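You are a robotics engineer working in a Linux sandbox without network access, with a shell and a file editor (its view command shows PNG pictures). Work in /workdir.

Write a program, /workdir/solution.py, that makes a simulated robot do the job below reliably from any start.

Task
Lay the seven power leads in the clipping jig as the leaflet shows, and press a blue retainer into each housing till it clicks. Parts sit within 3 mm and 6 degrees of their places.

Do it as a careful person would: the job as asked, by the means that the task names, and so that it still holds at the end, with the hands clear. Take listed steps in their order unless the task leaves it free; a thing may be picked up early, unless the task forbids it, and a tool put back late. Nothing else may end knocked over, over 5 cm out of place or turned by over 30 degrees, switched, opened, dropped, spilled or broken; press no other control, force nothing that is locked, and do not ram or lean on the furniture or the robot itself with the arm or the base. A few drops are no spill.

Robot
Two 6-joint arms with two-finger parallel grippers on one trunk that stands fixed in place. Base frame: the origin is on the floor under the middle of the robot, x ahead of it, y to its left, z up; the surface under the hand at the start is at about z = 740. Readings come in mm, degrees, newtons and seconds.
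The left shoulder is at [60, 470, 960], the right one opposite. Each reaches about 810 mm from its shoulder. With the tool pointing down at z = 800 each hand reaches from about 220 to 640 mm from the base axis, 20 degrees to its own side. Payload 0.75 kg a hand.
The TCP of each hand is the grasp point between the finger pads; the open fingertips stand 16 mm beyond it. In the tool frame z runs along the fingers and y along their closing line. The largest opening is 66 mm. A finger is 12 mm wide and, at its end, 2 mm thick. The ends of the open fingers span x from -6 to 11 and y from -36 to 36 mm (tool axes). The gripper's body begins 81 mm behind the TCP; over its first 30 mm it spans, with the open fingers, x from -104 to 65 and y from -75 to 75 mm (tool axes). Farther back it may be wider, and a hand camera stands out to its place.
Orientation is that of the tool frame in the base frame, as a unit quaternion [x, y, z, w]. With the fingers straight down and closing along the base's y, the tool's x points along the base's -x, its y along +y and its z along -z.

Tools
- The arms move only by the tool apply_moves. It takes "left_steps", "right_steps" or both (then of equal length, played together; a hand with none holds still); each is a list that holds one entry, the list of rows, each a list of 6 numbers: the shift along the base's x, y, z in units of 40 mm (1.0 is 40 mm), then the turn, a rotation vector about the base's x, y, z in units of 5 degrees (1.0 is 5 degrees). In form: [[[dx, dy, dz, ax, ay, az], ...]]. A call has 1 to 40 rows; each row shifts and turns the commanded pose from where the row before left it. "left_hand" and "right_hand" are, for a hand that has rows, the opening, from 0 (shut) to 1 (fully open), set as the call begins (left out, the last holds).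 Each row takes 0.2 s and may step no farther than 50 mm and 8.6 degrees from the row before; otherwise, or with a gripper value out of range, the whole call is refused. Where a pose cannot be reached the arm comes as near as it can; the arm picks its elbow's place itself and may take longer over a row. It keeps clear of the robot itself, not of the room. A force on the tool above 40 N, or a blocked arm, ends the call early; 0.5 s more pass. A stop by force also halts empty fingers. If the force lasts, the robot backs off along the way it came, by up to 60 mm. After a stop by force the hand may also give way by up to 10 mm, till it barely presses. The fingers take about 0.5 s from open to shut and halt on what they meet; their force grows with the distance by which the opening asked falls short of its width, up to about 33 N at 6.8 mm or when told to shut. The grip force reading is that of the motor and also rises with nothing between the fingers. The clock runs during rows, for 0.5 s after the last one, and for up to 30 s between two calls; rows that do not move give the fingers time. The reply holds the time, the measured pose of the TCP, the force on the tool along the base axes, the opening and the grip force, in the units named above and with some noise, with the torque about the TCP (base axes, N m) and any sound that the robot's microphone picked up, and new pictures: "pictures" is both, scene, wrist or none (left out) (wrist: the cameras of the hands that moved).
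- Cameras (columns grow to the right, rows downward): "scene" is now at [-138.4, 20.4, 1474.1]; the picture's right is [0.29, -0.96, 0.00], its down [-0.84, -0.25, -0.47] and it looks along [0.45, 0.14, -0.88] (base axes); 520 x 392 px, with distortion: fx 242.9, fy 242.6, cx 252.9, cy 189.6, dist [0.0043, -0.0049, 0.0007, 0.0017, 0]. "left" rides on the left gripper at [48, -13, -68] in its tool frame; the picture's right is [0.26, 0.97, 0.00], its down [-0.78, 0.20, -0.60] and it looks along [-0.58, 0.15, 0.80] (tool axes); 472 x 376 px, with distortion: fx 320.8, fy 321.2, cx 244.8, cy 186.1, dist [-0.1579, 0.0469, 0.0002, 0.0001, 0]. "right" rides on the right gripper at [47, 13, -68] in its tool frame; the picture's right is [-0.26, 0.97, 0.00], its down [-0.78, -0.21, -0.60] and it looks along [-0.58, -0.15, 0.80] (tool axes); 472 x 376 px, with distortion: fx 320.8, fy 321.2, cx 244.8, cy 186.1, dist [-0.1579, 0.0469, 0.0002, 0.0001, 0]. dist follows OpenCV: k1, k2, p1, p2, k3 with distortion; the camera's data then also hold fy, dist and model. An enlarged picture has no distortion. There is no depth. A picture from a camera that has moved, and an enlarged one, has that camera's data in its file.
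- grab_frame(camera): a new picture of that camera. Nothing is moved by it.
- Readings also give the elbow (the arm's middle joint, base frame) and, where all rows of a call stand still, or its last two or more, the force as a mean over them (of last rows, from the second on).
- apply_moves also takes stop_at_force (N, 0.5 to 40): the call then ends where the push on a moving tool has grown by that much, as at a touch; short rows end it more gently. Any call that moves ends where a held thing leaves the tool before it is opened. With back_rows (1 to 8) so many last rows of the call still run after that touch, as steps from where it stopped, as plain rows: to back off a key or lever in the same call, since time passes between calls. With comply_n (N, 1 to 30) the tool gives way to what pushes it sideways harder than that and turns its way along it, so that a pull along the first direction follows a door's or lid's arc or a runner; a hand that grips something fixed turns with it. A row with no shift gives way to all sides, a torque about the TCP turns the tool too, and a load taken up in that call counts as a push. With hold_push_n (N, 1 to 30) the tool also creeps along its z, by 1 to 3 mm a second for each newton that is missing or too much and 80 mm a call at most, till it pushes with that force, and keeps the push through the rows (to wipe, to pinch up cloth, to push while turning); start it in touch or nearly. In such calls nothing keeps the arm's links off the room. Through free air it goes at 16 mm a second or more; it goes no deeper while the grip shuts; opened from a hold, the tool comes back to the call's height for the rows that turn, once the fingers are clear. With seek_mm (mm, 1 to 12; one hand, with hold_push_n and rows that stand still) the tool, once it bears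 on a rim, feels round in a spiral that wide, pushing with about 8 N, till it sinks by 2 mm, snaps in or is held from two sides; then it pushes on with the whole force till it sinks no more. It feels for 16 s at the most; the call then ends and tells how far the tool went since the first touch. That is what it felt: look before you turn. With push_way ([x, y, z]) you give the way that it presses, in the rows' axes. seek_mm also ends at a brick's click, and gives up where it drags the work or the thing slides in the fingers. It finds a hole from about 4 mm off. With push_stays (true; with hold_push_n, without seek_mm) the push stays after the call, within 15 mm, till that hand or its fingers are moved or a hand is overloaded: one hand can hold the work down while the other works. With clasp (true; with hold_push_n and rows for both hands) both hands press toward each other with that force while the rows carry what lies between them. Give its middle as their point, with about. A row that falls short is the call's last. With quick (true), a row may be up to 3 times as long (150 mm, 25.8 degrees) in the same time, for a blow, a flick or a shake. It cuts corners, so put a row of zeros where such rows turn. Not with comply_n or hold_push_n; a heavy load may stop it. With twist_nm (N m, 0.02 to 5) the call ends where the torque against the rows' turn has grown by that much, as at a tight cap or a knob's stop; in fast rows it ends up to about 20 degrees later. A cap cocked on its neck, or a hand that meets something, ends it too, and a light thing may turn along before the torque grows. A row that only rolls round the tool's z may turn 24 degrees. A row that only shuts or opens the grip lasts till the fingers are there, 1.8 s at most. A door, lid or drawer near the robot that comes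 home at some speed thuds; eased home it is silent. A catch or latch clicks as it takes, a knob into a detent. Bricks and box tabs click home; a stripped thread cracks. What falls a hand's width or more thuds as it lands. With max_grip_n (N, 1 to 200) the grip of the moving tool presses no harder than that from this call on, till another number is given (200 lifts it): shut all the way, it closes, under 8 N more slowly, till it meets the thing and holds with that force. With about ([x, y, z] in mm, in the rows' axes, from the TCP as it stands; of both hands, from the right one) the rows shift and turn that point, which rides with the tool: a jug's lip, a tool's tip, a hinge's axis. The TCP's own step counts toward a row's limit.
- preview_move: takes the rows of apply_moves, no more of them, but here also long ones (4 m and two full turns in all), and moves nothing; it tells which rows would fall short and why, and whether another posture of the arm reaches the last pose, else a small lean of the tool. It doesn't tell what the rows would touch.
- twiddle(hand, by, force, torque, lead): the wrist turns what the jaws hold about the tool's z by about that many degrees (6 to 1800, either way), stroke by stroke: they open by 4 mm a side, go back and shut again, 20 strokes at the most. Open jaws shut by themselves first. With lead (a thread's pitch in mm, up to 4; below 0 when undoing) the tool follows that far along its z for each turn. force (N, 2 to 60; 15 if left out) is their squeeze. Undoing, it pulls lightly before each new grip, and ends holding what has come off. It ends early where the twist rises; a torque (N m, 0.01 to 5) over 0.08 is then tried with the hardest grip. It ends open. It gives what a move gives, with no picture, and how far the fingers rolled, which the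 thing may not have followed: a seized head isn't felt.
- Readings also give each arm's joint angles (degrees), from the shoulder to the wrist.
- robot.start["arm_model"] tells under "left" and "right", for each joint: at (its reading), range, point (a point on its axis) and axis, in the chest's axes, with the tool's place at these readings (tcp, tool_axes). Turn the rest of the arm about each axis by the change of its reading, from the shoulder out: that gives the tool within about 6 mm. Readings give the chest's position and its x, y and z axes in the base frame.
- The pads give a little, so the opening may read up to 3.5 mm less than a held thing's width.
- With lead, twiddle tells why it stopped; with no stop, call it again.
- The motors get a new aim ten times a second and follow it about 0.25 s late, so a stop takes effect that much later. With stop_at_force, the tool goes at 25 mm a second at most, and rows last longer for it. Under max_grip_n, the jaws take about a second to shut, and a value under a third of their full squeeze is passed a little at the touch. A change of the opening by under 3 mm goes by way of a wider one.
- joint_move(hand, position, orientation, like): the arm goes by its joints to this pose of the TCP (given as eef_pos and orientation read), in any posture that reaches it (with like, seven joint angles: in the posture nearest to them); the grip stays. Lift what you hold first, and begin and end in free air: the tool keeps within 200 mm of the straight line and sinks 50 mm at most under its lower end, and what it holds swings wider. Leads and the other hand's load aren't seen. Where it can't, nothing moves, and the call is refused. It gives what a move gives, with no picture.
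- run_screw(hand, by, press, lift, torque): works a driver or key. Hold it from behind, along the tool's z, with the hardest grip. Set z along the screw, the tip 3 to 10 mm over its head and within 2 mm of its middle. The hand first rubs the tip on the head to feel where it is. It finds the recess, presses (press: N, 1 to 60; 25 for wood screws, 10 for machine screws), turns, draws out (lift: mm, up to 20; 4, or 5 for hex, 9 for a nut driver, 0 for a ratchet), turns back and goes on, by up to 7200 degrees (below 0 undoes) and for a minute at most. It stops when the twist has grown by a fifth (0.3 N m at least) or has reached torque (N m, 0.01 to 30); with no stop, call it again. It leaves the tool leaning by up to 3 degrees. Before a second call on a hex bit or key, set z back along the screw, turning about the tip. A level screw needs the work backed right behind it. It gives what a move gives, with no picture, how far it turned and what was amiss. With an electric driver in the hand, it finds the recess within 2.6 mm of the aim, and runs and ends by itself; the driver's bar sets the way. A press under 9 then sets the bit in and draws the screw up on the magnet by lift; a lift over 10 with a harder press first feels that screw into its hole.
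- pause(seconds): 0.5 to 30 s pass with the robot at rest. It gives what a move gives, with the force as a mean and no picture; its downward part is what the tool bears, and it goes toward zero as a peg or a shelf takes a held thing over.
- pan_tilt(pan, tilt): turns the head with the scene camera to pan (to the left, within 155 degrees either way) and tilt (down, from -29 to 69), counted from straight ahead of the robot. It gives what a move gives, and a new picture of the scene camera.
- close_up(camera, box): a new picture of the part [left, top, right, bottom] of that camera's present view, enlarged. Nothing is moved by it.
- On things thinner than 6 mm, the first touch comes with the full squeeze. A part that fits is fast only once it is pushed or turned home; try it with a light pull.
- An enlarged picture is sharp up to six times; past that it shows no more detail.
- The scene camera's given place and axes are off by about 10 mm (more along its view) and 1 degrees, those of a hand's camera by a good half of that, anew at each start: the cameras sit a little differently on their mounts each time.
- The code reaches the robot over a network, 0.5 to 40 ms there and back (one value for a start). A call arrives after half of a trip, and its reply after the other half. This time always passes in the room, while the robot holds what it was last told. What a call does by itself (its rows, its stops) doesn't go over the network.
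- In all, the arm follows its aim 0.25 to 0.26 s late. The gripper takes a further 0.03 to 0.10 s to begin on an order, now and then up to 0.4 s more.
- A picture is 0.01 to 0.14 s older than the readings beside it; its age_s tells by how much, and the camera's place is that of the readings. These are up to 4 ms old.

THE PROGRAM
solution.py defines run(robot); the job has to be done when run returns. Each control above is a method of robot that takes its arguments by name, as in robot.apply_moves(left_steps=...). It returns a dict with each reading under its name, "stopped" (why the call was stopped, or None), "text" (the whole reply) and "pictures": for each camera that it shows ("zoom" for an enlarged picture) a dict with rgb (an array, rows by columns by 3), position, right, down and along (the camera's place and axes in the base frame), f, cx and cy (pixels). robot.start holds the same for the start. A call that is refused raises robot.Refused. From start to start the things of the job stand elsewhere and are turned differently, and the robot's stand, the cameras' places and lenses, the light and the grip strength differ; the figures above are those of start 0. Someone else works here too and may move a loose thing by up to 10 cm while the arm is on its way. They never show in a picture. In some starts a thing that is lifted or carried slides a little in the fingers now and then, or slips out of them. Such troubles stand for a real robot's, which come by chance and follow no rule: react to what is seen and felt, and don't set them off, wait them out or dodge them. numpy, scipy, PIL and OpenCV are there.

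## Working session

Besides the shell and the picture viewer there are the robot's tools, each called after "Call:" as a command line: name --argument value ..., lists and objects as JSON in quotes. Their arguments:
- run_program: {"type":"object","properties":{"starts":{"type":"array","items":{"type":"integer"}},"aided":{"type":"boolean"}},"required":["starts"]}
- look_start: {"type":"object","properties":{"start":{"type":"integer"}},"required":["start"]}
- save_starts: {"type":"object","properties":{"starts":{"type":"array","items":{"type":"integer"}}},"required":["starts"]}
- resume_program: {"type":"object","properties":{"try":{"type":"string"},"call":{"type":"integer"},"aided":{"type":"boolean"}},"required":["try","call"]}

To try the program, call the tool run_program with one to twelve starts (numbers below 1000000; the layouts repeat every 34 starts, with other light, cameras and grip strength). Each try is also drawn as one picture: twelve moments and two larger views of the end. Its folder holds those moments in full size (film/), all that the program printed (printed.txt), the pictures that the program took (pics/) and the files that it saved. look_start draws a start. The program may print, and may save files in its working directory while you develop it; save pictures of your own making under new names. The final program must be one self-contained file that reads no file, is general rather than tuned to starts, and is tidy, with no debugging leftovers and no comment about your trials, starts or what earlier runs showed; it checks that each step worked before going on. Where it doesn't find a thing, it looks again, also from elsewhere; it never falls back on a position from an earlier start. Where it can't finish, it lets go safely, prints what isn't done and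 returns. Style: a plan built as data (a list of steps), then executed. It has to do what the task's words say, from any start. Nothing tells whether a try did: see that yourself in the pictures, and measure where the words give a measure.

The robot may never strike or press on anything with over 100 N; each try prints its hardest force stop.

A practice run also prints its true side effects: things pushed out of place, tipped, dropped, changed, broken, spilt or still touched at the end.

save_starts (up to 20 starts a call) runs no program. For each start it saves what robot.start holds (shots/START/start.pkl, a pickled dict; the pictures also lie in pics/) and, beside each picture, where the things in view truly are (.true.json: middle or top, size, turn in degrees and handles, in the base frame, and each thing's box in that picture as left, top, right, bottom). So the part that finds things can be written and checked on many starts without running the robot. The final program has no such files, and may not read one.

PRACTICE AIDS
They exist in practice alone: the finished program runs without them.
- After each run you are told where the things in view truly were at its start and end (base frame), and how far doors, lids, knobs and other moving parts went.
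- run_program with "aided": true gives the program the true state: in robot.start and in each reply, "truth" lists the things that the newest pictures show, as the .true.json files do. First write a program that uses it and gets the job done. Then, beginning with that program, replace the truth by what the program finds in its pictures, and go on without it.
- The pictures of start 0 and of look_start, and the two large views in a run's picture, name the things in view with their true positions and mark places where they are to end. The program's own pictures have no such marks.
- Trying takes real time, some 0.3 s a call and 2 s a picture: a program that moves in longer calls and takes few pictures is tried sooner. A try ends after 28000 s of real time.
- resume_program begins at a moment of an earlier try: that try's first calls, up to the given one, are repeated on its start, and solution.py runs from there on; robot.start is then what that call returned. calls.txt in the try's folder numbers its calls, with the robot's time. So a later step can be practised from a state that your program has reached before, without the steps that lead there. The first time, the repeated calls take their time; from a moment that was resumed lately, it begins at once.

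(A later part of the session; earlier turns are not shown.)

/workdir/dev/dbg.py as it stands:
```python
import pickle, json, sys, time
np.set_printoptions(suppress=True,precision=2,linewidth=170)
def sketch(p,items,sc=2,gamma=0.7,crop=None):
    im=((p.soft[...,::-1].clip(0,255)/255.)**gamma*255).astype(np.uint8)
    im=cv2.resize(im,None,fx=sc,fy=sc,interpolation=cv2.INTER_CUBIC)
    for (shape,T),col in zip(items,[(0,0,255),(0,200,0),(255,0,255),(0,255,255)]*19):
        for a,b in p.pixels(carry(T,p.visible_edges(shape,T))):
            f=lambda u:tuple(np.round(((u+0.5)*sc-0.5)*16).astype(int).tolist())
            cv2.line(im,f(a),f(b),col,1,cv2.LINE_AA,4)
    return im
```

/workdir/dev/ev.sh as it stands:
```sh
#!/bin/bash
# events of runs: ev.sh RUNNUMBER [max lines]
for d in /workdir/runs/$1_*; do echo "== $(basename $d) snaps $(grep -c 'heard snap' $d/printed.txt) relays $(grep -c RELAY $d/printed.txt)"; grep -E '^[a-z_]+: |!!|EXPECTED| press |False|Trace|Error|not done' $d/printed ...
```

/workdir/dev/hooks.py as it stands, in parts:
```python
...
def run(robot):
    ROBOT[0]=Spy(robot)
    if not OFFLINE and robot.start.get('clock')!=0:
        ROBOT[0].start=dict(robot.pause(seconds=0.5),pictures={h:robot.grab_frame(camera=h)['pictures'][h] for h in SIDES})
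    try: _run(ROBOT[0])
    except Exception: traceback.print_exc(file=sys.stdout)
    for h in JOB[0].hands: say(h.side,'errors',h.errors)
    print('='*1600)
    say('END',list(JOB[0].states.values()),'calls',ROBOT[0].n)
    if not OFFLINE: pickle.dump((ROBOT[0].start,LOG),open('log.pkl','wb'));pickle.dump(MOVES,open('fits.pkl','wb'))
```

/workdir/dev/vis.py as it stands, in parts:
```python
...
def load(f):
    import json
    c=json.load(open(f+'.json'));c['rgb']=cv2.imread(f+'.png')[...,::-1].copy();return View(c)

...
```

```bash
cd /workdir/dev; sed -i "s/'='\*1600/'='*1980/" hooks.py; ./ev.sh 021 22
```

```text
== 021_start1 snaps 7 relays 1
== 021_start10 snaps 7 relays 1
== 021_start14 snaps 6 relays 3
clip: the fingers did not close on the retainer
 504.4   !! stopped stopped in row 1 (left hand): the force on the tool passed its limit at 40 N (the readings are from after the stop); the commanded
clip: the left hand was stopped: stopped in row 1 (left hand): the force on the tool passed its limit at 40 N (the readings are from after the stop); 
clip: the retainer is not where it was seen
clip: the retainer is not where it was seen
clip: the retainer is not where it was seen
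 720.5 examined 0 0 EXPECTED 1
 767.9 examined 0 0 EXPECTED 1
lay: the lead does not sit in nest 0
 807.0 examined 0 0 EXPECTED 1
lay: the lead does not sit in nest 0
 844.5 examined 0 0 EXPECTED 1
lay: the lead does not sit in nest 0
 882.8 examined 0 0 EXPECTED 1
lay: the lead does not sit in nest 0
clip: no retainer has clicked home in nest 0
clip: no retainer has clicked home in nest 0
clip: no retainer has clicked home in nest 0
clip: no retainer has clicked home in nest 0
 945.0 examined 0 0 EXPECTED 1
lay: the lead does not sit in nest 0
 981.2 examined 0 0 EXPECTED 1
== 021_start2 snaps 7 relays 2
== 021_start3 snaps 7 relays 2
== 021_start4 snaps 5 relays 10
lay: the lead is not where it was seen
lay: the lead is not where it was seen
lay: the lead is not where it was seen
lay: the lead is not where it was seen
lay: the lead is not where it was seen
lay: the lead is not where it was seen
lay: the lead is not where it was seen
lay: the lead is not where it was seen
lay: the lead is not where it was seen
lay: the lead is not where it was seen
clip: no retainer has clicked home in nest -2
clip: no retainer has clicked home in nest -2
clip: no retainer has clicked home in nest -2
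clip: no retainer has clicked home in nest -2
clip: no retainer has clicked home in nest 0
clip: no retainer has clicked home in nest 0
clip: no retainer has clicked home in nest 0
clip: no retainer has clicked home in nest 0
 613.5 examined 0 2 EXPECTED 1
lay: no loose lead is to be seen
 675.3    spotted [ -33.17 -130.56   -7.99    4.21    7.25   -1.64] False
lay: the left hand does not get to its place
== 021_start7 snaps 7 relays 0
== 021_start8 snaps 5 relays 0
lay: no hand can take that lead to its place
lay: no hand can take that lead to its place
lay: no hand can take that lead to its place
lay: no hand can take that lead to its place
lay: no hand can take that lead to its place
lay: no hand can take that lead to its place
lay: no loose lead is to be seen
lay: no loose lead is to be seen
clip: no retainer has clicked home in nest -1
clip: no retainer has clicked home in nest -1
clip: no retainer has clicked home in nest -1
clip: no retainer has clicked home in nest -1
clip: no retainer has clicked home in nest 0
clip: no retainer has clicked home in nest 0
clip: no retainer has clicked home in nest 0
clip: no retainer has clicked home in nest 0
lay: no loose lead is to be seen
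lay: no loose lead is to be seen
lay: no loose lead is to be seen
lay: no loose lead is to be seen
lay: no loose lead is to be seen
lay: no loose lead is to be seen
```

```bash
cd /workdir; f=runs/021_start4/printed.txt; n=$(grep -n 'not where it was seen' $f | head -1 | cut -d: -f1); grep -E 'sight lead|approach' $f | head -24 | cut -c1-200; echo; sed -n "$((n-8)),$((n+3))p" $f | cut -c1-200
```

```text
   4.6    sight lead 0.96(39,206,19) 0.96(65,310,-11) 0.95(-70,217,17) 0.95(-42,-178,2) 0.95(-150,-237,-17) 0.94(84,-217,-6) 0.75(-148,-310,19)
  35.1 approach left lead [ 65. 310.  -8.   0.   0. -11.] cost 0.0 grasp [  0. -25.   0.] skew 0 end [-36. 120.   0.   0.   0.   0.]  stretch 489 436 call 39
  41.3    sight lead 0.70(64,312,-11)
  66.8 approach left lead [-70. 217.  -8.   0.   0.  17.] cost 0.0 grasp [  0. -25.   0.] skew 0 end [-36.  80.   0.   0.   0.   0.]  stretch 378 455 call 63
  72.5    sight lead 0.78(-70,217,17)
  97.7 approach left lead [ 39. 206.  -8.   0.   0.  19.] cost 0.0 grasp [  0. -25.   0.] skew 0 end [-36.  40.   0.   0.   0.   0.]  stretch 485 478 call 89
 103.1    sight lead 0.79(39,207,19)
 128.6 approach right lead [ -42. -178.   -8.    0.    0.    2.] cost 20.6 grasp [  0. -25.   0.] skew 0 end [ -85. -120.    0.    0.    0.    0.] RELAY stretch 561 584 call 114
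 136.8    sight lead
 142.3    sight lead 0.95(-36,80,0) 0.95(-150,-237,-17) 0.95(-42,-178,2) 0.94(-37,41,0) 0.94(84,-217,-6) 0.91(-36,119,0) 0.75(-148,-310,19)
 142.3 approach right lead [ -42. -178.   -8.    0.    0.    2.] cost 20.6 grasp [  0. -25.   0.] skew 0 end [ -85. -120.    0.    0.    0.    0.] RELAY stretch 561 584 call 129
 148.0    sight lead
 153.5    sight lead 0.96(-36,80,0) 0.95(-150,-237,-17) 0.95(-42,-178,2) 0.94(-37,41,0) 0.94(84,-217,-6) 0.91(-36,119,0) 0.75(-148,-310,19)
 153.5 approach right lead [ -42. -178.   -8.    0.    0.    2.] cost 20.6 grasp [  0. -25.   0.] skew 0 end [ -85. -120.    0.    0.    0.    0.] RELAY stretch 561 584 call 142
 159.2    sight lead
 164.7    sight lead 0.96(-36,80,0) 0.95(-150,-237,-17) 0.95(-42,-178,2) 0.95(-37,41,0) 0.94(84,-217,-6) 0.91(-36,119,0) 0.75(-148,-311,21)
 164.7 approach right lead [  84. -217.   -8.    0.    0.   -6.] cost 50.8 grasp [  0. -50.   0.] skew 8 end [ -85. -120.    0.    0.    0.    0.] RELAY stretch 571 551 call 155
 170.2    sight lead
 175.4    sight lead 0.96(-36,80,0) 0.95(-150,-237,-17) 0.95(-42,-178,2) 0.95(-37,41,0) 0.94(84,-217,-6) 0.91(-36,119,0) 0.75(-148,-311,21)
 175.4 approach right lead [  84. -217.   -8.    0.    0.   -6.] cost 50.8 grasp [  0. -50.   0.] skew 8 end [ -85. -120.    0.    0.    0.    0.] RELAY stretch 571 551 call 168
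 180.8    sight lead
 186.0    sight lead 0.95(-36,80,0) 0.95(-150,-237,-17) 0.95(-42,-178,2) 0.95(-37,41,0) 0.94(84,-217,-6) 0.91(-36,119,0) 0.75(-148,-310,19)
 186.0 approach right lead [  84. -217.   -8.    0.    0.   -6.] cost 50.8 grasp [  0. -50.   0.] skew 8 end [ -85. -120.    0.    0.    0.    0.] RELAY stretch 571 551 call 181
 191.5    sight lead

 128.6 examined 1 1 
 128.6 lay 0 call 114
 128.6 approach right lead [ -42. -178.   -8.    0.    0.    2.] cost 20.6 grasp [  0. -25.   0.] skew 0 end [ -85. -120.    0.    0.    0.    0.] RELAY stretch 561 584 call 114
 131.7   mv l tip [-45.6  38.4  80.9] err [-0.3 -0.   0.9] b [0.6 0.4 0.5] F [ 2. -1. -5.] w 53.0
 136.8   mv r tip [ -55.  -179.7   42.1] err [-1.3 -1.7 -2.7] b [0. 0. 0.] F [-4. -5.  2.] w 53.0
 136.8    sight lead
 136.8    fit#49 call 119 hou sup 0.51/133 d [-0.43  4.15  6.99 -0.5  -5.48  6.4 ] chi 2.6
 136.8    fit#50 call 120 hou sup 0.47/133 d [ 0.38  0.37  0.81 -1.06 -2.7  -0.12] chi 1.0
lay: the lead is not where it was seen
 136.8 recover call 120
 136.8 lay 0 call 120
 136.8 survey call 120
```

```bash
cd /workdir; f=runs/021_start14/printed.txt; n=$(grep -n 'did not close' $f | head -1 | cut -d: -f1); sed -n "$((n-16)),$((n+42))p" $f | cut -c1-200
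```

```text
 451.0    sight lead 0.99(-35,40,0) 0.97(-34,-0,0) 0.85(-35,80,0) 0.80(-35,120,2) 0.65(-33,-40,0)
 451.0    sight retainer 0.61(-31,-43,-13)
 453.2    sight lead
 453.2    sight retainer 0.69(-245,-80,7) 0.65(-236,-122,-79)
 453.2 approach left retainer [-236. -122.    2.    0.    0.  -79.] cost 0.1 grasp [  0. -25.   0.] skew 0 end [-36.   0.   6.   0.   0.   0.]  stretch 406 457 call 398
 457.2   mv l tip [-240.7  -94.9   44.9] err [ 0.2  0.7 -1.1] b [0. 0. 0.] F [-1. -0.  2.] w 53.0
 457.2    sight retainer 0.65(-238,-121,111) 0.59(-229,-162,109)
 457.2    fit#162 call 401 ret sup 0.37/116 d [  4.05   4.69   5.78  -2.32 -19.2    8.12] chi 3.5
 457.2    fit#163 call 401 ret sup 0.64/70 d [-4.46 -1.75  1.24 -0.78  9.18  3.71] chi 1.8
 457.2    fit#164 call 402 ret sup 0.61/72 d [-1.15  0.14  0.97  0.69  3.18  1.77] chi 1.1
 457.2    measured [-238.42 -116.81    4.37    8.4    10.28  -73.27]
 457.2    spotted [-238.42 -116.81    4.37    8.4    10.28  -73.27] True
 460.0   mv l tip [-240.5 -107.4   24.7] err [ 1.  -0.2  0.8] b [ 0.1  0.4 -0.6] F [-3.  7.  2.] w 29.9
 460.0    fit#165 call 404 ret sup 0.61/72 d [-2.72  0.04  1.7   1.51  4.24  0.62] chi 1.5
 460.0    measured [-239.05 -114.6     6.62   12.45   12.89  -72.54]
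 462.0   mv l tip [-241.7 -108.4   12.4] err [-0.6  0.1 -0.1] b [ 0.6  0.3 -0.1] F [-3.  6.  2.] w 29.9
clip: the fingers did not close on the retainer
 463.5 recover call 406
 467.1   mv l tip [-245.1 -102.3   51.8] err [ 0.1  1.  -0.2] b [ 0.3  0.3 -0.2] F [ 3. -7. -4.] w 34.1
 467.1 clip 0 call 408
 467.1 survey call 408
 468.6   mv l tip [-244.3 -103.2   81. ] err [ 0.8 -0.9  1. ] b [ 0.4  0.9 -0.3] F [ 1. -2. -5.] w 34.1
 471.6    sight lead 0.94(-36,-1,2) 0.93(-36,79,2) 0.93(-36,40,0) 0.93(-36,120,0) 0.64(-35,-40,2) 0.62(-35,-120,0) 0.61(-33,-80,0)
 471.6    sight retainer 0.55(-31,-119,2) 0.54(-31,-38,11) 0.53(-31,-80,6)
 471.6 insert 0 call 417
 476.4    sight lead 0.99(-35,40,0) 0.98(-35,0,0) 0.89(-34,80,2) 0.78(-35,120,2) 0.66(-34,-39,0)
 476.4    sight retainer 0.58(-31,-43,-13)
 478.6    sight lead
 478.6    sight retainer 0.69(-245,-80,7) 0.65(-236,-122,-73)
 478.6 approach left retainer [-236. -122.    2.    0.    0.  -73.] cost 0.5 grasp [  0. -25.   0.] skew 0 end [-36.   0.   6.   0.   0.   0.]  stretch 403 457 call 423
 482.5   mv l tip [-244.4  -95.5   45.5] err [-0.6  0.8 -0.6] b [0. 0. 0.] F [ 0. -1.  2.] w 53.0
 482.5    sight retainer 0.59(-236,-128,-79) 0.58(-228,-162,109)
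 482.5    fit#166 call 426 ret sup 0.64/81 d [-9.35 -0.24  0.68  1.19  8.57  4.66] chi 2.9
 482.5    fit#167 call 426 ret sup 0.67/78 d [-4.25 -1.01  0.77  1.03 10.97 -0.71] chi 1.8
 482.5    fit#168 call 427 ret sup 0.64/70 d [-0.61  0.56  0.42  1.56  1.39  2.38] chi 1.1
 482.5    measured [-237.79 -117.46    3.3    10.25    8.79  -71.16]
 482.5    spotted [-237.79 -117.46    3.3    10.25    8.79  -71.16] True
 485.0   mv l tip [-241.5 -109.8   22.7] err [ 0.4 -1.6 -0.1] b [-0.3  0.5 -0.3] F [-3.  6.  1.] w 29.9
 485.0    fit#169 call 429 ret sup 0.64/72 d [ 1.22  0.34 -0.95  2.18  2.06  1.97] chi 1.1
 485.0    measured [-237.11 -118.27    2.13   13.53    9.02  -69.24]
 486.5   mv l tip [-240.8 -111.8    7.9] err [-1.   0.3  0.2] b [-0.1 -0.4 -0.3] F [-3.  6.  1.] w 29.9
 489.7   mv l tip [-239.3 -113.5   34.7] err [ 0.8 -0.8  1.2] b [-0.6 -0.2 -0.2] F [ 1. -2. -5.] w 20.0 held [-235.7 -120.    28.9   13.6    8.9  -69.4]
 489.7    fit#170 call 433 ret sup 0.68/63 d [-5.26 -0.53  5.22  0.3   6.05  0.6 ] chi 3.4
 495.2   mv l tip [-88.3   1.   24.8] err [-0.2  0.5 -1.4] b [-0.2 -0.7  0.4] F [-3.  2.  2.] w 20.0 held [-85.2   0.5  26.5  -0.    0.   -0.2]
 495.2    fit#171 call 435 jig sup 0.91/95 d [-0.23 -0.74  0.27 -0.2   0.02  0.12] chi 0.4
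 495.2    fit#172 call 436 ret sup 0.83/29 d [ 2.23 -0.32  2.93 -0.25 23.49  0.49] chi 3.4
 498.1   mv l tip [-80.7   0.6   6.4] err [0.5 0.2 2.5] b [-0.3 -0.4 -0.4] F [-2. -1.  6.] w 20.0 held [-77.7   0.2  12.8  -0.2  -0.    0.1]
 499.5   mv l tip [-66.5  -6.5   5.2] err [-0.3 -6.9  5.3] b [-0.  -0.3  1. ] F [-6.  4. 10.] w 20.0 held [-63.6  -6.9  11.6  -0.3  -1.   -0.7]
 499.5    fit#173 call 439 jig sup 0.83/106 d [ 0.25 -1.14  0.82 -0.12 -0.18 -0.09] chi 0.7
 499.5    fit#174 call 440 ret sup 0.61/66 d [  3.22  -0.64  -3.23  -1.42 -32.99   1.52] chi 5.0
 499.5    fit#175 call 440 hou sup 0.90/29 d [-0.26  0.19 -0.13 -0.01  0.11  0.26] chi 0.8
 499.5    seen [-36.29   0.11  -0.02  -0.01   0.03   0.25]
 500.6   nudge [ 2.   3.6 -4.8] tip [-63.7  -6.1   4.8] F [-6.  4. 16.] held [-57.5  -6.9   8.1  -1.8 -34.4  -0.1]
 501.3   nudge [ 2.   4.  -4.9] tip [-60.5  -6.3   4.9] F [-6.  2. 18.] held [-54.4  -7.2   8.3  -2.  -35.   -0.6]
 502.0   nudge [ 2.   4.2 -5.1] tip [-57.4  -5.8   4.8] F [-8.  3. 22.] held [-51.3  -6.7   8.2  -2.3 -35.4  -0.9]
 502.7   nudge [ 2.   3.9 -5.1] tip [-55.8  -6.    5.1] F [-9.  1. 26.] held [-49.7  -6.9   8.5  -2.7 -35.9  -1.1]
 503.4   nudge [ 2.   4.1 -5.3] tip [-53.8  -6.    5. ] F [-12.   2.  34.] held [-47.8  -7.    8.5  -3.  -36.5  -1.5]
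 504.4   !! stopped stopped in row 1 (left hand): the force on the tool passed its limit at 40 N (the readings are from after the stop); the commanded pose is now the measured one
clip: the left hand was stopped: stopped in row 1 (left hand): the force on the tool passed its limit at 40 N (the readings are from after the stop); the commanded pose is now the measured one
```

```bash
cd /workdir; cat dev/mont.py; ls runs/021_start14/pics | sed -n 1,5p; python3 dev/mont.py /tmp/m.png 2 0.6 runs/021_start4/fit049.jpg runs/021_start4/fit050.jpg runs/021_start14/fit163.jpg runs/021_start14/fit164.jpg
```

```text
import sys,cv2,numpy as np
out=sys.argv[1];nc=int(sys.argv[2]);sc=float(sys.argv[3]);fs=sys.argv[4:]
ims=[]
for f in fs:
    im=cv2.imread(f)
    if sc!=1: im=cv2.resize(im,None,fx=sc,fy=sc,interpolation=cv2.INTER_AREA if sc<1 else cv2.INTER_CUBIC)
    cv2.putText(im,f.split('/')[-1][:-4],(3,14),0,0.5,(0,255,255),1);ims.append(im)
H=max(i.shape[0] for i in ims);W=max(i.shape[1] for i in ims)
nr=-(-len(ims)//nc);M=np.zeros((nr*H,nc*W,3),np.uint8)
for k,i in enumerate(ims): M[k//nc*H:k//nc*H+i.shape[0],k%nc*W:k%nc*W+i.shape[1]]=i
cv2.imwrite(out,M)
000_left.json
000_left.png
000_right.json
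000_right.png
000_scene.json
```

View /tmp/m.png

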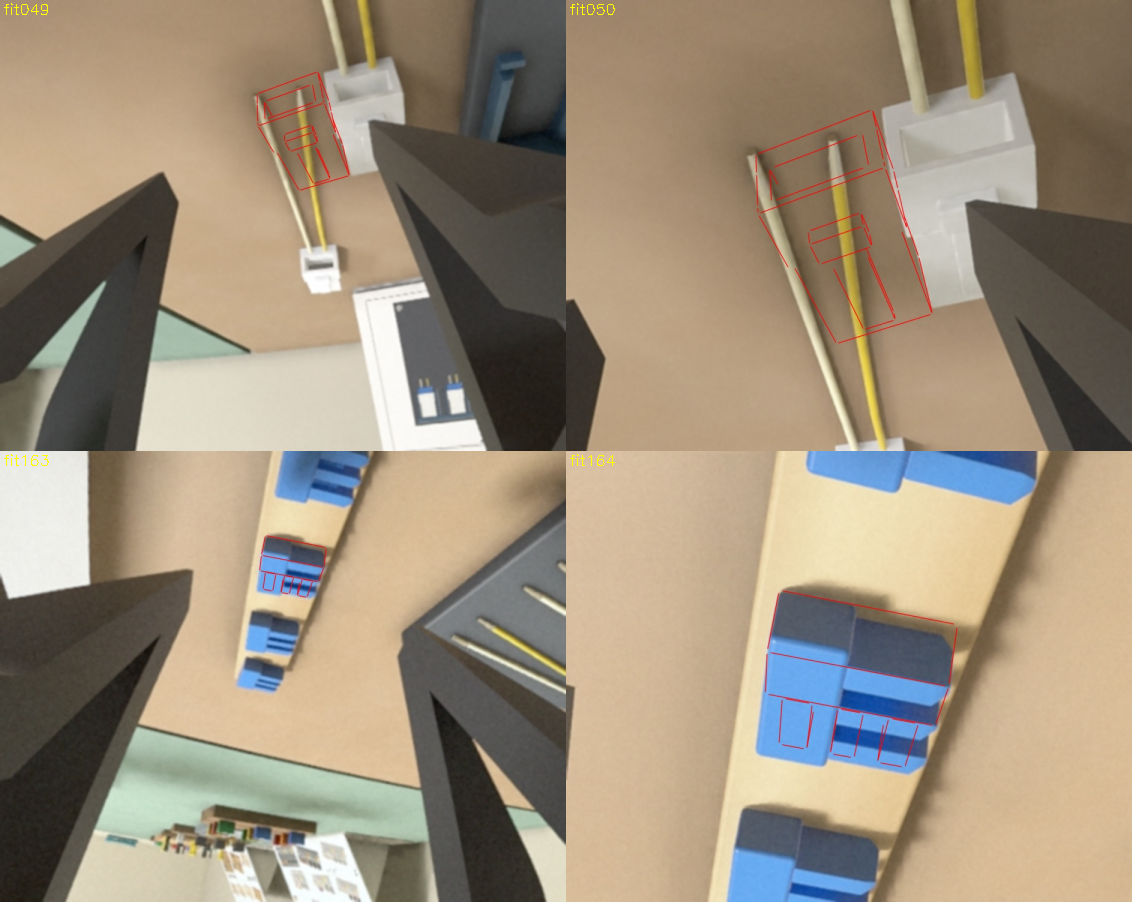

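```bash
cd /workdir; head -26 runs/021_start4/printed.txt | cut -c1-170; grep -E 'sight retainer' runs/021_start14/printed.txt | head -2 | cut -c1-200; grep -E 'approach left ret' runs/021_start14/printed.txt | cut -c1-170 | head -8
```

```text
   0.0 survey call 0
   4.6    fit#1 call 9 jig sup 0.81/1096 d [  8.71   2.44 -16.82  -0.32  -0.41   0.2 ] chi 3.0
   4.6    fit#2 call 9 jig sup 0.81/1096 d [ 0.37  0.03 -0.14 -0.07 -0.44 -0.09] chi 0.6
   4.6    sight lead 0.96(39,206,19) 0.96(65,310,-11) 0.95(-70,217,17) 0.95(-42,-178,2) 0.95(-150,-237,-17) 0.94(84,-217,-6) 0.75(-148,-310,19)
   4.6    sight retainer 0.80(-244,-120,-9) 0.80(-238,-81,-8) 0.79(-231,-40,-9) 0.79(-250,-158,-15) 0.79(-224,-2,0) 0.78(-217,38,-7) 0.77(-211,76,-2)
   4.6 calibrate right call 9
   9.2    fit#3 call 11 fingers sup 1.00/40 d [ 4.87 -4.36  1.58 -0.06  0.17  0.11] chi 1.2
  12.4    fit#4 call 14 jig sup 0.65/659 d [ 10.7  -10.92   6.51   0.11  -2.25  -0.78] chi 1.4
  14.9    fit#5 call 17 jig sup 0.62/261 d [-0.82 -0.3  -0.87 -0.05 -0.09  0.09] chi 0.5
  17.4    fit#6 call 20 jig sup 0.59/350 d [-0.18 -6.97 -2.94 -0.66  0.17 -0.82] chi 1.9
  19.4    fit#7 call 23 jig sup 0.50/333 d [ 0.29 -1.47 -0.13 -0.14 -0.03 -0.08] chi 1.5
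  19.4 calibrate left call 23
  21.1   mv r tip [-132.9 -103.    81.3] err [ 0.7 -0.1  1.3] b [0. 0. 0.] F [ 2.  4. -5.] w 65.9
  24.3    fit#8 call 27 fingers sup 0.89/38 d [ 9.63 -7.74 -8.    0.18  0.02 -0.  ] chi 2.5
  26.9    fit#9 call 30 jig sup 0.87/750 d [ 2.49  0.97 -0.6   1.31  0.04 -1.15] chi 0.7
  29.7    fit#10 call 33 jig sup 0.88/424 d [-1.97 -2.37  0.01 -0.15  0.18 -0.32] chi 1.0
  32.8    fit#11 call 36 jig sup 0.89/741 d [ 0.33  1.51  1.34 -0.02 -0.04 -0.05] chi 1.0
  35.1    fit#12 call 39 jig sup 0.86/467 d [ 0.95  0.2   0.68 -0.   -0.12  0.01] chi 0.7
  35.1 lay 3 call 39
  35.1 approach left lead [ 65. 310.  -8.   0.   0. -11.] cost 0.0 grasp [  0. -25.   0.] skew 0 end [-36. 120.   0.   0.   0.   0.]  stretch 489 436 call 39
  37.9   mv l tip [-134.2   86.7   81.3] err [ 0.2 -0.2  1.3] b [0. 0. 0.] F [ 2. -1. -5.] w 65.9
  41.3   mv l tip [ 53.  313.1  44.6] err [-0.5  0.6 -0.3] b [0. 0. 0.] F [ 2. -0.  2.] w 53.0
  41.3    sight lead 0.70(64,312,-11)
  41.3    fit#13 call 43 hou sup 0.82/115 d [-0.77  0.29 -0.49 -0.38 -0.56 -0.07] chi 0.4
  41.3    fit#14 call 43 hou sup 0.82/115 d [-2.06  1.59 -0.5  -0.4  -0.57 -0.07] chi 0.9
  41.3    fit#15 call 44 hou sup 0.93/115 d [ 0.83 -0.18  0.54  0.1   0.24 -0.19] chi 0.8
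   4.5    sight retainer 0.63(-271,29,23) 0.59(-263,-9,17) 0.51(-254,-48,15)
 333.9    sight retainer 0.86(-252,-48,17) 0.64(-243,-87,13) 0.58(-260,-6,13)
 324.2 approach left retainer [-254.  -48.    2.    0.    0.   15.] cost 21.8 grasp [ 0. -3.  0.] skew 0 end [ -36. -119.    7.   -3.    0.   -1.]  stretch 418 588 call 2
 365.9 approach left retainer [-263.   -9.    2.    0.    0.   17.] cost 10.1 grasp [0. 4. 0.] skew 0 end [-36. -80.   6.   0.   0.   0.]  stretch 385 587 call 310
 403.9 approach left retainer [-271.   29.    2.    0.    0.   23.] cost 9.0 grasp [0. 4. 0.] skew 0 end [-36. -40.   6.   0.   0.   0.]  stretch 348 560 call 348
 453.2 approach left retainer [-236. -122.    2.    0.    0.  -79.] cost 0.1 grasp [  0. -25.   0.] skew 0 end [-36.   0.   6.   0.   0.   0.]  stretch 406 457 call 398
 478.6 approach left retainer [-236. -122.    2.    0.    0.  -73.] cost 0.5 grasp [  0. -25.   0.] skew 0 end [-36.   0.   6.   0.   0.   0.]  stretch 403 457 call 423
 529.3 approach left retainer [-236. -123.    2.    0.    0.  -79.] cost 0.1 grasp [  0. -25.   0.] skew 0 end [-36.   0.   6.   0.   0.   0.]  stretch 407 457 call 466
 547.9 approach left retainer [-236. -123.    2.    0.    0.  -73.] cost 0.5 grasp [  0. -25.   0.] skew 0 end [-36.   0.   6.   0.   0.   0.]  stretch 404 457 call 487
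 566.3 approach left retainer [-244.  -84.    2.    0.    0.    7.] cost 8.0 grasp [ 0. -3.  0.] skew 0 end [-36.  40.   6.   0.   0.   0.]  stretch 453 491 call 508
```

```bash
cd /workdir; python3 dev/mont.py /tmp/m.png 2 0.6 runs/021_start4/fit00[4-7].jpg
```

```text
(no output)
```

View /tmp/m.png

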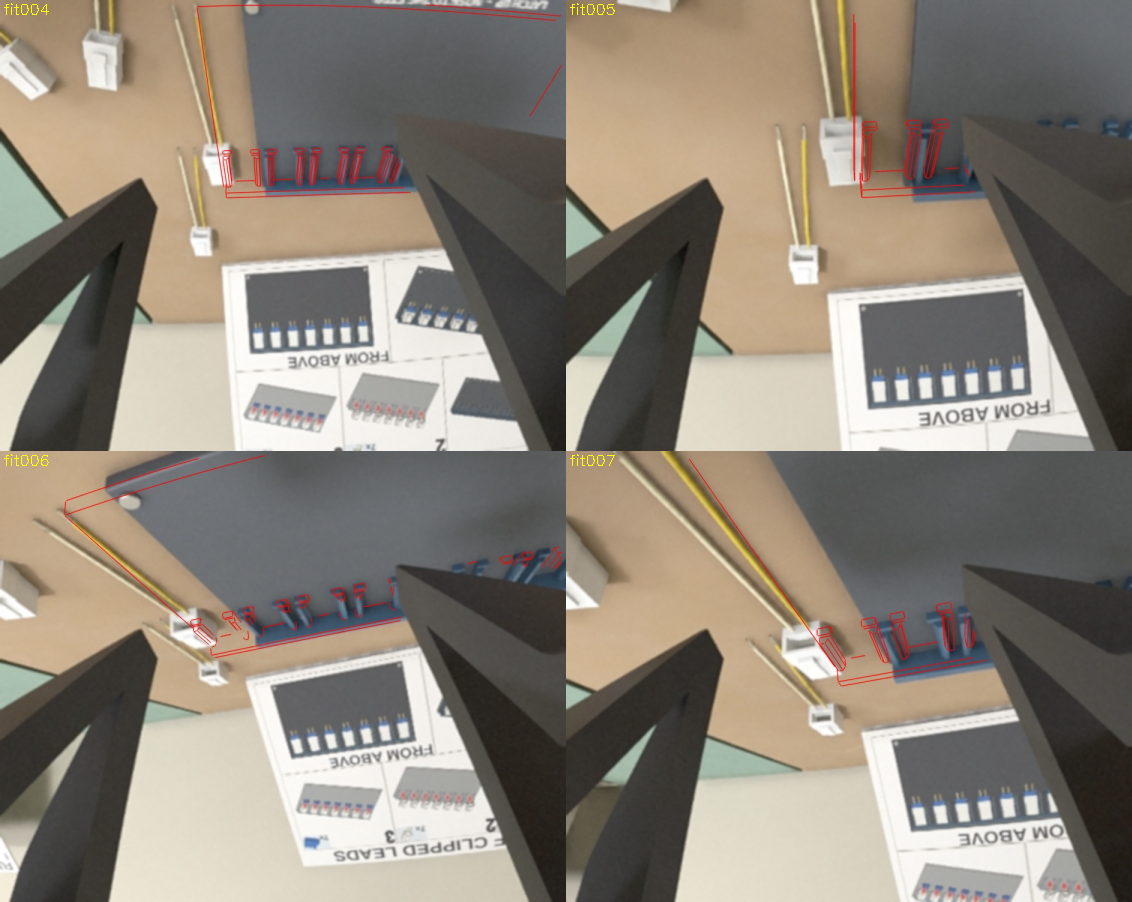

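```bash
cd /workdir; cat dev/t_scene.py | head -50; ls shots | tr '\n' ' '; python3 - <<'EOF'
import pickle,glob,numpy as np,collections
st=collections.defaultdict(list)
for d in sorted(glob.glob('/workdir/runs/02[01]_*')):
    if d.endswith(('start4','start14')): continue
    for r in pickle.load(open(d+'/fits.pkl','rb')):
        st[(r[8],r[2])].append(r[9])
for k,v in st.items(): print(k,len(v),np.percentile(v,[0,1,5,25,50]).round(2))
import cv2
a=cv2.imread('runs/021_start14/fit002.jpg');print(a.shape)
EOF
```

```text
import glob
for f in sorted(glob.glob('/workdir/dev/src/[123]_*.py'))+['/workdir/dev/dbg.py']: exec(compile(open(f).read(),f,'exec'))
for s in map(int,sys.argv[1:]):
    log=pickle.load(open(f'/workdir/runs/008_start{s}/log.pkl','rb'))
    t=time.time()
    p=stitch([e[3]['pictures']['zoom'] for e in log if e[0]=='zoom'])
    jig,p.pose=locate_jig(p);t1=time.time()
    print(s,'jig',jig[:3,3],round(heading(jig),2),'cam',p.pose[:3,3],'support',fit(p,JIG,inverse(p.pose),spread(*[1]*6)).support)
    o=Overhead(p,(-420,260),(-450,450));items=[(JIG,inverse(p.pose))]
    truth=json.load(open(f'/workdir/shots/{s}/pics/000_scene.true.json'))
    truth=truth if isinstance(truth,list) else truth['things']
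    for kind,nm,off in((LEAD,'power lead',(6.5,0,0)),(CLIP,'power lead retainer',(1.5,0,0))):
        for sc,T in sightings(o,kind):
            c=carry(jig@T,off)
            b=min((x for x in truth if x['name']==nm),key=lambda x:np.linalg.norm(np.array(x['centre'])[:2]-c[:2]))
            print('  ',kind.name,'%.2f'%sc,T[:3,3].round(),round(heading(T)),'err',(c[:2]-b['centre'][:2]).round(),round(heading(jig@T)-b['yaw']-90))
            items.append((kind.shape,inverse(p.pose)@T))
    print('t',t1-t,time.time()-t1)
    cv2.imwrite(f'/tmp/s{s}.png',sketch(p,items,1.3))
0 1 10 11 12 13 14 15 16 17 18 19 2 3 4 5 6 7 8 9 ('locate_jig', 'jig') 20 [0.79 0.79 0.8  0.82 0.83]
('find_fingers', 'fingers') 20 [0.89 0.91 0.97 0.98 1.  ]
('observe', 'jig') 509 [0.55 0.69 0.76 0.82 0.87]
('spot', 'hou') 148 [0.69 0.73 0.8  0.85 0.89]
('measure', 'hou') 320 [0.79 0.84 0.88 0.92 0.95]
('check_grip', 'hou') 160 [0.64 0.8  0.88 0.93 0.96]
('examine', 'hou') 221 [0.46 0.52 0.85 0.92 0.96]
('examine', 'ret') 215 [0.   0.   0.   0.76 0.96]
('spot', 'ret') 146 [0.67 0.8  0.85 0.9  0.94]
('measure', 'ret') 292 [0.84 0.86 0.9  0.94 0.96]
('check_grip', 'ret') 209 [0.85 0.89 0.9  0.96 1.  ]
('observe', 'hou') 69 [0.25 0.44 0.71 0.87 0.94]
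(766, 1514, 3)
```

View /workdir/runs/021_start14/fit002.jpg

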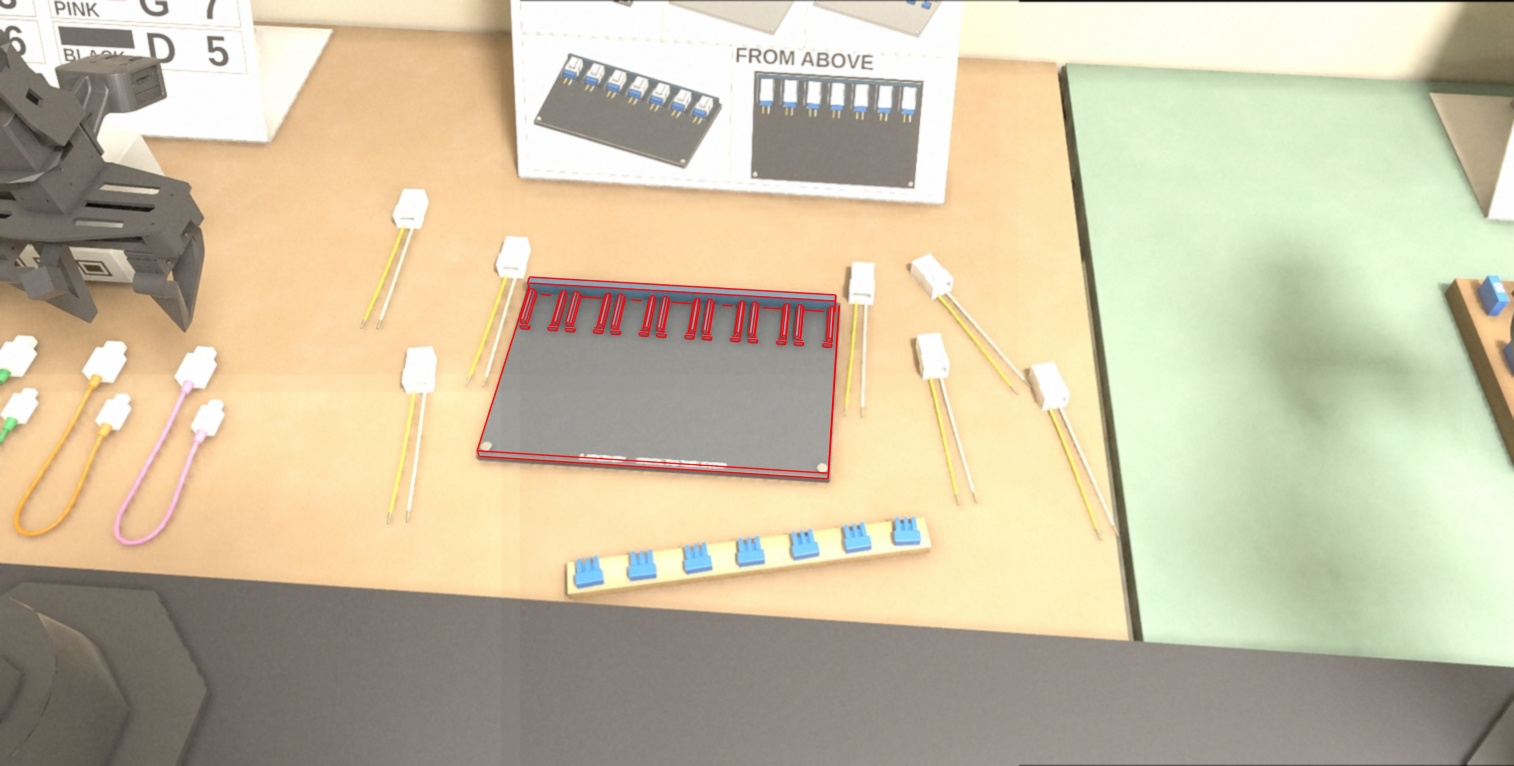

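```bash
cd /workdir; f=runs/021_start14/printed.txt; n=$(grep -n '720.5 examined' $f | head -1 | cut -d: -f1); sed -n "$((n-3)),$((n))p" $f | cut -c1-170;  n=$(grep -n '807.0 examined' $f | head -1 | cut -d: -f1); sed -n "$((n-26)),$((n))p" $f | grep -v -E 'fit.*jig' | cut -c1-170; python3 - <<'EOF'
import pickle,glob,numpy as np
for d in sorted(glob.glob('/workdir/runs/02[01]_*')):
    R=pickle.load(open(d+'/fits.pkl','rb'));out=[]
    for a,b in zip(R,R[1:]):
        pass
    last=None
    for r in R:
        if r[8]=='measure': last=None
        if r[8]=='check_grip':
            if last is not None:
                dd=np.linalg.inv(last)@r[4]
                if np.abs(dd[:3,3]).max()>1.2: out.append((r[0],r[2],dd[:3,3].round(1).tolist()))
            last=r[4]
    print(d[-11:],out)
EOF
```

```text
 719.5   mv l tip [-73.9  12.7  45. ] err [ 0.4 -0.3 -0. ] b [ 0.4  0.6 -0.4] F [-4.  6.  2.] w 52.8
 720.5    fit#242 call 670 jig sup 0.90/253 d [ 0.18 -0.21  0.5  -0.07 -0.08  0.03] chi 1.0
 720.5    fit#243 call 671 hou sup 0.85/112 d [ 0.    0.33  0.06 -0.31 -5.06 -0.65] chi 1.4
 720.5 examined 0 0 EXPECTED 1
 782.7   mv l tip [-48.    2.4  51.2] err [-1.2  1.5 -1.6] b [0. 0. 0.] F [-0.  1.  3.] w 52.8
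 782.7    sight lead 0.59(-24,45,0) 0.59(-17,1,-2)
 782.7    fit#268 call 739 hou sup 0.94/132 d [-18.85  -1.9    8.1    0.01  -5.07   1.71] chi 4.3
 782.7    fit#269 call 739 hou sup 0.94/132 d [-1.69 -0.8   0.3  -0.02 -4.92 -0.28] chi 0.8
 782.7    fit#270 call 740 hou sup 0.96/132 d [ 0.24  0.1  -0.05  0.07  0.01  0.09] chi 0.2
 782.7    fit#271 call 740 hou sup 0.80/130 d [-1.26 -0.01  1.65  0.05 -0.29  0.07] chi 0.9
 782.7    measured [-37.13   0.24   1.72   0.04  -0.29  -0.12]
 782.7    spotted [-37.13   0.24   1.72   0.04  -0.29  -0.12] True
 785.4   mv l tip [-35.5  -2.   29.1] err [ 1.2 -2.2  1.7] b [-0.7  0.8 -0.9] F [-4.  4.  2.] w 31.9
 785.4    fit#272 call 742 hou sup 0.92/130 d [ 1.63  0.02 -1.98  0.08 -4.76 -0.15] chi 1.5
 785.4    fit#273 call 742 hou sup 0.78/129 d [-1.19 -0.06  1.46  0.1  -0.05  0.08] chi 0.6
 785.4    measured [-36.68   0.2    1.21   0.1   -0.05  -0.2 ]
 787.7   mv l tip [-28.8  -0.8  15.1] err [ 1.  -1.   1.4] b [-0.1 -0.4  0.1] F [-2.  2.  2.] w 31.9
 788.4   mv l tip [-28.9  -0.3  14.2] err [ 0.8 -0.5  0.9] b [ 0.5 -1.   0.8] F [-3.  3.  2.] w 31.9
 791.6   mv l tip [-28.1  -1.1  43.1] err [ 1.  -0.8  2.5] b [ 1.  -1.2  1.3] F [ 3. -4. -6.] w 21.1 held [-35.8  -0.6  30.   -0.1  -0.5  -0.3]
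 791.6    fit#274 call 747 hou sup 0.97/102 d [ 0.76  0.05 -0.98  0.33 -4.82 -0.09] chi 0.8
 793.6   mv l tip [-75.7  -2.3  42.8] err [ 1.1 -2.3  1.5] b [ 1.5 -1.6  2.7] F [ 6. -6. -4.] w 21.1 held [-83.8  -2.5  29.4  -0.9  -0.5   0.1]
 795.3   mv l tip [-40.4   2.1  29.8] err [-2.4  2.  -3.5] b [ 2.1 -2.9  3.5] F [-5.  5.  2.] w 21.1 held [-48.6   2.   16.5  -0.2  -0.   -0.4]
 795.3    fit#276 call 751 hou sup 0.96/103 d [-0.02  0.05  0.06  0.41 -0.06  0.1 ] chi 0.3
 797.5   mv l tip [-33.5   2.5  23. ] err [-1.5  2.5 -2.3] b [ 0.8 -1.8  1.9] F [-6.  5.  2.] w 21.1 held [-41.7   2.5   9.7   0.    0.1   0. ]
 798.4   mv l tip [-28.2   0.2  21.9] err [ 0.4  0.1 -0.4] b [-0.  -0.4  0.6] F [-7.  4.  2.] w 21.1 held [-36.4   0.1   8.6  -0.1  -0.1  -0.1]
 799.7   mv l tip [-27.6  -0.4  13.4] err [ 0.7 -0.4  1.6] b [ 0.2 -0.3  0.3] F [-6.  4.  6.] w 21.1 held [-35.8  -0.5   0.1  -0.2  -0.   -0. ]
 804.5   mv l tip [-41.5   0.8  50.9] err [-0.1  0.8 -0.1] b [ 0.2 -0.3  0.3] F [ 8. -6. -4.] w 36.3
 807.0    fit#278 call 760 hou sup 0.95/132 d [ 0.2  -0.18  0.2   0.19 -5.03 -0.01] chi 1.3
 807.0 examined 0 0 EXPECTED 1
/020_start0 []
020_start13 []
/020_start5 []
/020_start6 [(21, 'hou', [1.7, 0.0, -3.0])]
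/021_start1 [(125, 'ret', [-0.2, 0.2, -1.8])]
021_start10 [(33, 'hou', [0.9, -0.2, -1.7])]
021_start14 [(125, 'ret', [-0.5, 0.0, -2.9]), (172, 'ret', [2.2, 0.2, 2.9]), (174, 'ret', [3.2, -0.3, -3.2])]
/021_start2 []
/021_start3 [(121, 'ret', [-1.3, -0.2, -0.6])]
/021_start4 [(71, 'hou', [0.6, -0.0, -3.0])]
/021_start7 [(44, 'hou', [1.7, -0.1, -4.2])]
/021_start8 []
```

```bash
cd /workdir; python3 dev/mont.py /tmp/m.png 2 0.6 runs/021_start14/fit243.jpg runs/021_start14/fit274.jpg; grep -E -B3 -A8 'fit#44 ' runs/021_start7/printed.txt | cut -c1-150;  grep -E -B4 -A1 'fit#125 ' runs/021_start14/printed.txt | cut -c1-150
```

```text
 118.3   mv l tip [-76.5  80.7  40.6] err [ 0.7  0.8 -0.6] b [-0.1 -0.3  0.4] F [-6.  8.  3.] w 20.6 held [-84.3  80.8  27.4  -0.1   0.1  -0.2]
 120.1   mv l tip [-38.3  79.3  33.6] err [ 0.2 -0.6  0.4] b [0.3 0.2 0. ] F [-8.  9.  2.] w 20.6 held [-46.   79.5  20.3   0.   -0.1  -0.2]
 120.1    fit#43 call 103 jig sup 0.93/381 d [ 0.21 -0.21  0.24  0.01 -0.07 -0.02] chi 0.3
 120.1    fit#44 call 104 hou sup 0.97/99 d [ 1.66  0.13 -4.18  0.52 -6.59  0.38] chi 2.0
 122.3   mv l tip [-32.   80.2  28.4] err [ 0.1  0.2 -0.2] b [ 0.4 -0.1  0.2] F [-10.   9.   1.] w 20.6 held [-40.   80.3  11.8   0.2  -0.2  -0.2]
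 123.2   mv l tip [-29.4  80.3  25.5] err [-0.6  0.3 -0.1] b [ 0.5 -0.   0.1] F [-8.  8.  2.] w 20.6 held [-37.4  80.4   8.9   0.3  -0.1  -0.2]
 124.5   mv l tip [-27.8  79.6  16.6] err [ 0.6 -0.4  1.5] b [0.1 0.1 0.1] F [-7.  6.  5.] w 20.6 held [-35.8  79.6  -0.   -0.1  -0.2   0. ]
 128.6   mv l tip [-40.7  81.   53.3] err [-0.   1.2 -0.9] b [0.1 0.1 0.1] F [ 10. -11.  -5.] w 35.7
 130.5    fit#45 call 112 jig sup 0.84/474 d [ 0.02 -0.12 -0.31 -0.   -0.01  0.04] chi 0.7
 130.5    fit#46 call 113 hou sup 0.97/132 d [ 0.33 -0.25 -0.04  0.07 -0.36  0.02] chi 0.3
 130.5    fit#47 call 113 ret sup 0.00/0 d [0. 0. 0. 0. 0. 0.] chi 0.0
 130.5 examined 2 1 
 341.5   mv l tip [-260.9  -51.    29.3] err [ 1.7 -0.6  0.2] b [-0.6  1.1 -1. ] F [ 0. -1. -4.] w 18.9 held [-251.3  -48.9   27.9    0.1   -0.1   15.
 341.5    fit#123 call 283 ret sup 0.98/62 d [ 0.21  0.19  0.91 -0.91 -0.46  0.53] chi 0.9
 345.2   mv l tip [ -96.1 -119.5   29.6] err [-1.1 -0.5  1. ] b [ 0.3  0.8 -0.9] F [-8. 10.  2.] w 18.9 held [ -86.1 -119.7   29.    -3.     0.2   -1.
 345.2    fit#124 call 285 jig sup 0.87/101 d [ 0.29 -0.67  0.03 -0.12 -0.01 -0.07] chi 0.4
 345.2    fit#125 call 286 ret sup 0.92/61 d [-0.47  0.18 -2.94 -0.47  2.43 -0.08] chi 1.3
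 347.2   mv l tip [ -89.5 -117.4   14.1] err [-1.7  0.2  0.2] b [-0.3  0.5 -0.4] F [-1.  0.  2.] w 18.9 held [ -79.8 -117.6   10.9   -2.7    0.5   -1.
```

View /tmp/m.png

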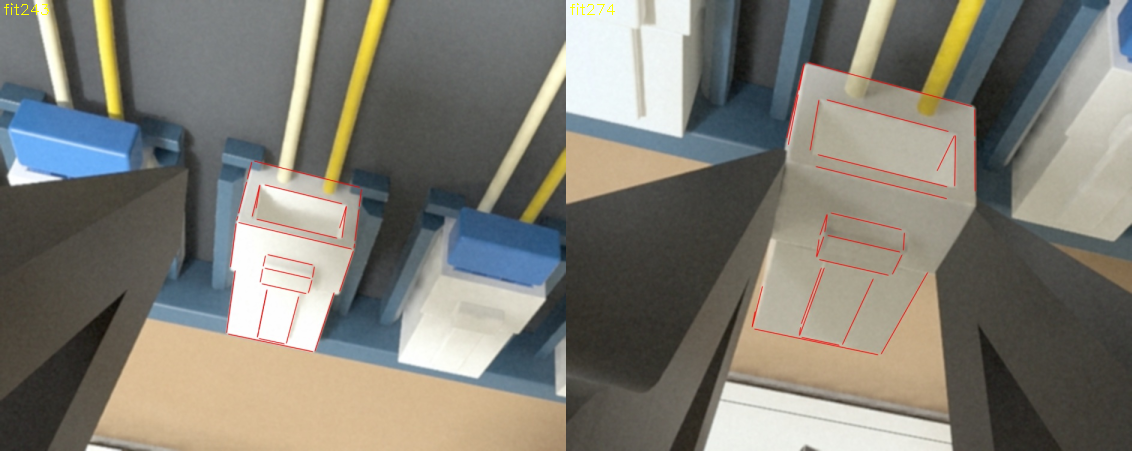

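```bash
cd /workdir; python3 - <<'EOF'
import pickle,glob,numpy as np
from scipy.spatial.transform import Rotation as R
for d in sorted(glob.glob('/workdir/runs/02[01]_*')):
    out={}
    for r in pickle.load(open(d+'/fits.pkl','rb')):
        if r[8]=='examine' and r[2]=='hou' and r[9]>0.7:
            T=r[3]@r[4];out.setdefault(round(T[1,3]/40),[]).append(R.from_matrix(T[:3,:3]).as_rotvec(degrees=True)[1].round(1).item())
    print(d[-11:],{k:v[:7] for k,v in out.items() if min(v)<-1.3})
EOF
ls runs/021_start14/film; python3 -c "
import cv2
a=cv2.imread('/workdir/runs/021_start14/film.png');print(a.shape)"
```

```text
/020_start0 {-2: [-1.6, -1.3, -1.7]}
020_start13 {0: [-0.4, -2.4, -0.6]}
/020_start5 {2: [-0.7, -0.6, -3.2], 1: [-0.4, -0.4, -3.1]}
/020_start6 {-3: [-0.6, -0.3, -2.2, -2.4]}
/021_start1 {-2: [-0.4, -1.3, -1.6]}
021_start10 {}
021_start14 {1: [-0.4, -1.7, -0.5, -0.3, -0.3], 0: [-0.3, -5.1, -4.9, -5.1, -5.0, -5.0, -5.0], -2: [-0.2, -2.4, -0.3, -0.2, -0.2]}
/021_start2 {}
/021_start3 {1: [-0.7, -0.5, -3.2], -3: [-1.1, -1.6, -1.8]}
/021_start4 {3: [-0.5, -1.6, -1.6, -1.5, -1.5], -3: [-1.1, -1.5, -1.7, 19.2], 0: [-1.4, -1.5, -1.4, -1.5, -1.6]}
/021_start7 {-3: [-0.6, -1.5, -1.7], 1: [-0.4, -1.5, -1.7]}
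/021_start8 {3: [-0.6, -0.5, -3.0, -2.9, -0.4], 2: [-0.6, -1.5, -1.5, -1.5, -1.5], -1: [-3.4, 7.0, 6.6]}
00_0s.png
01_45s.png
02_92s.png
03_128s.png
04_200s.png
05_312s.png
06_472s.png
07_589s.png
08_726s.png
09_812s.png
10_950s.png
11_1086s.png
(1000, 1280, 3)
```

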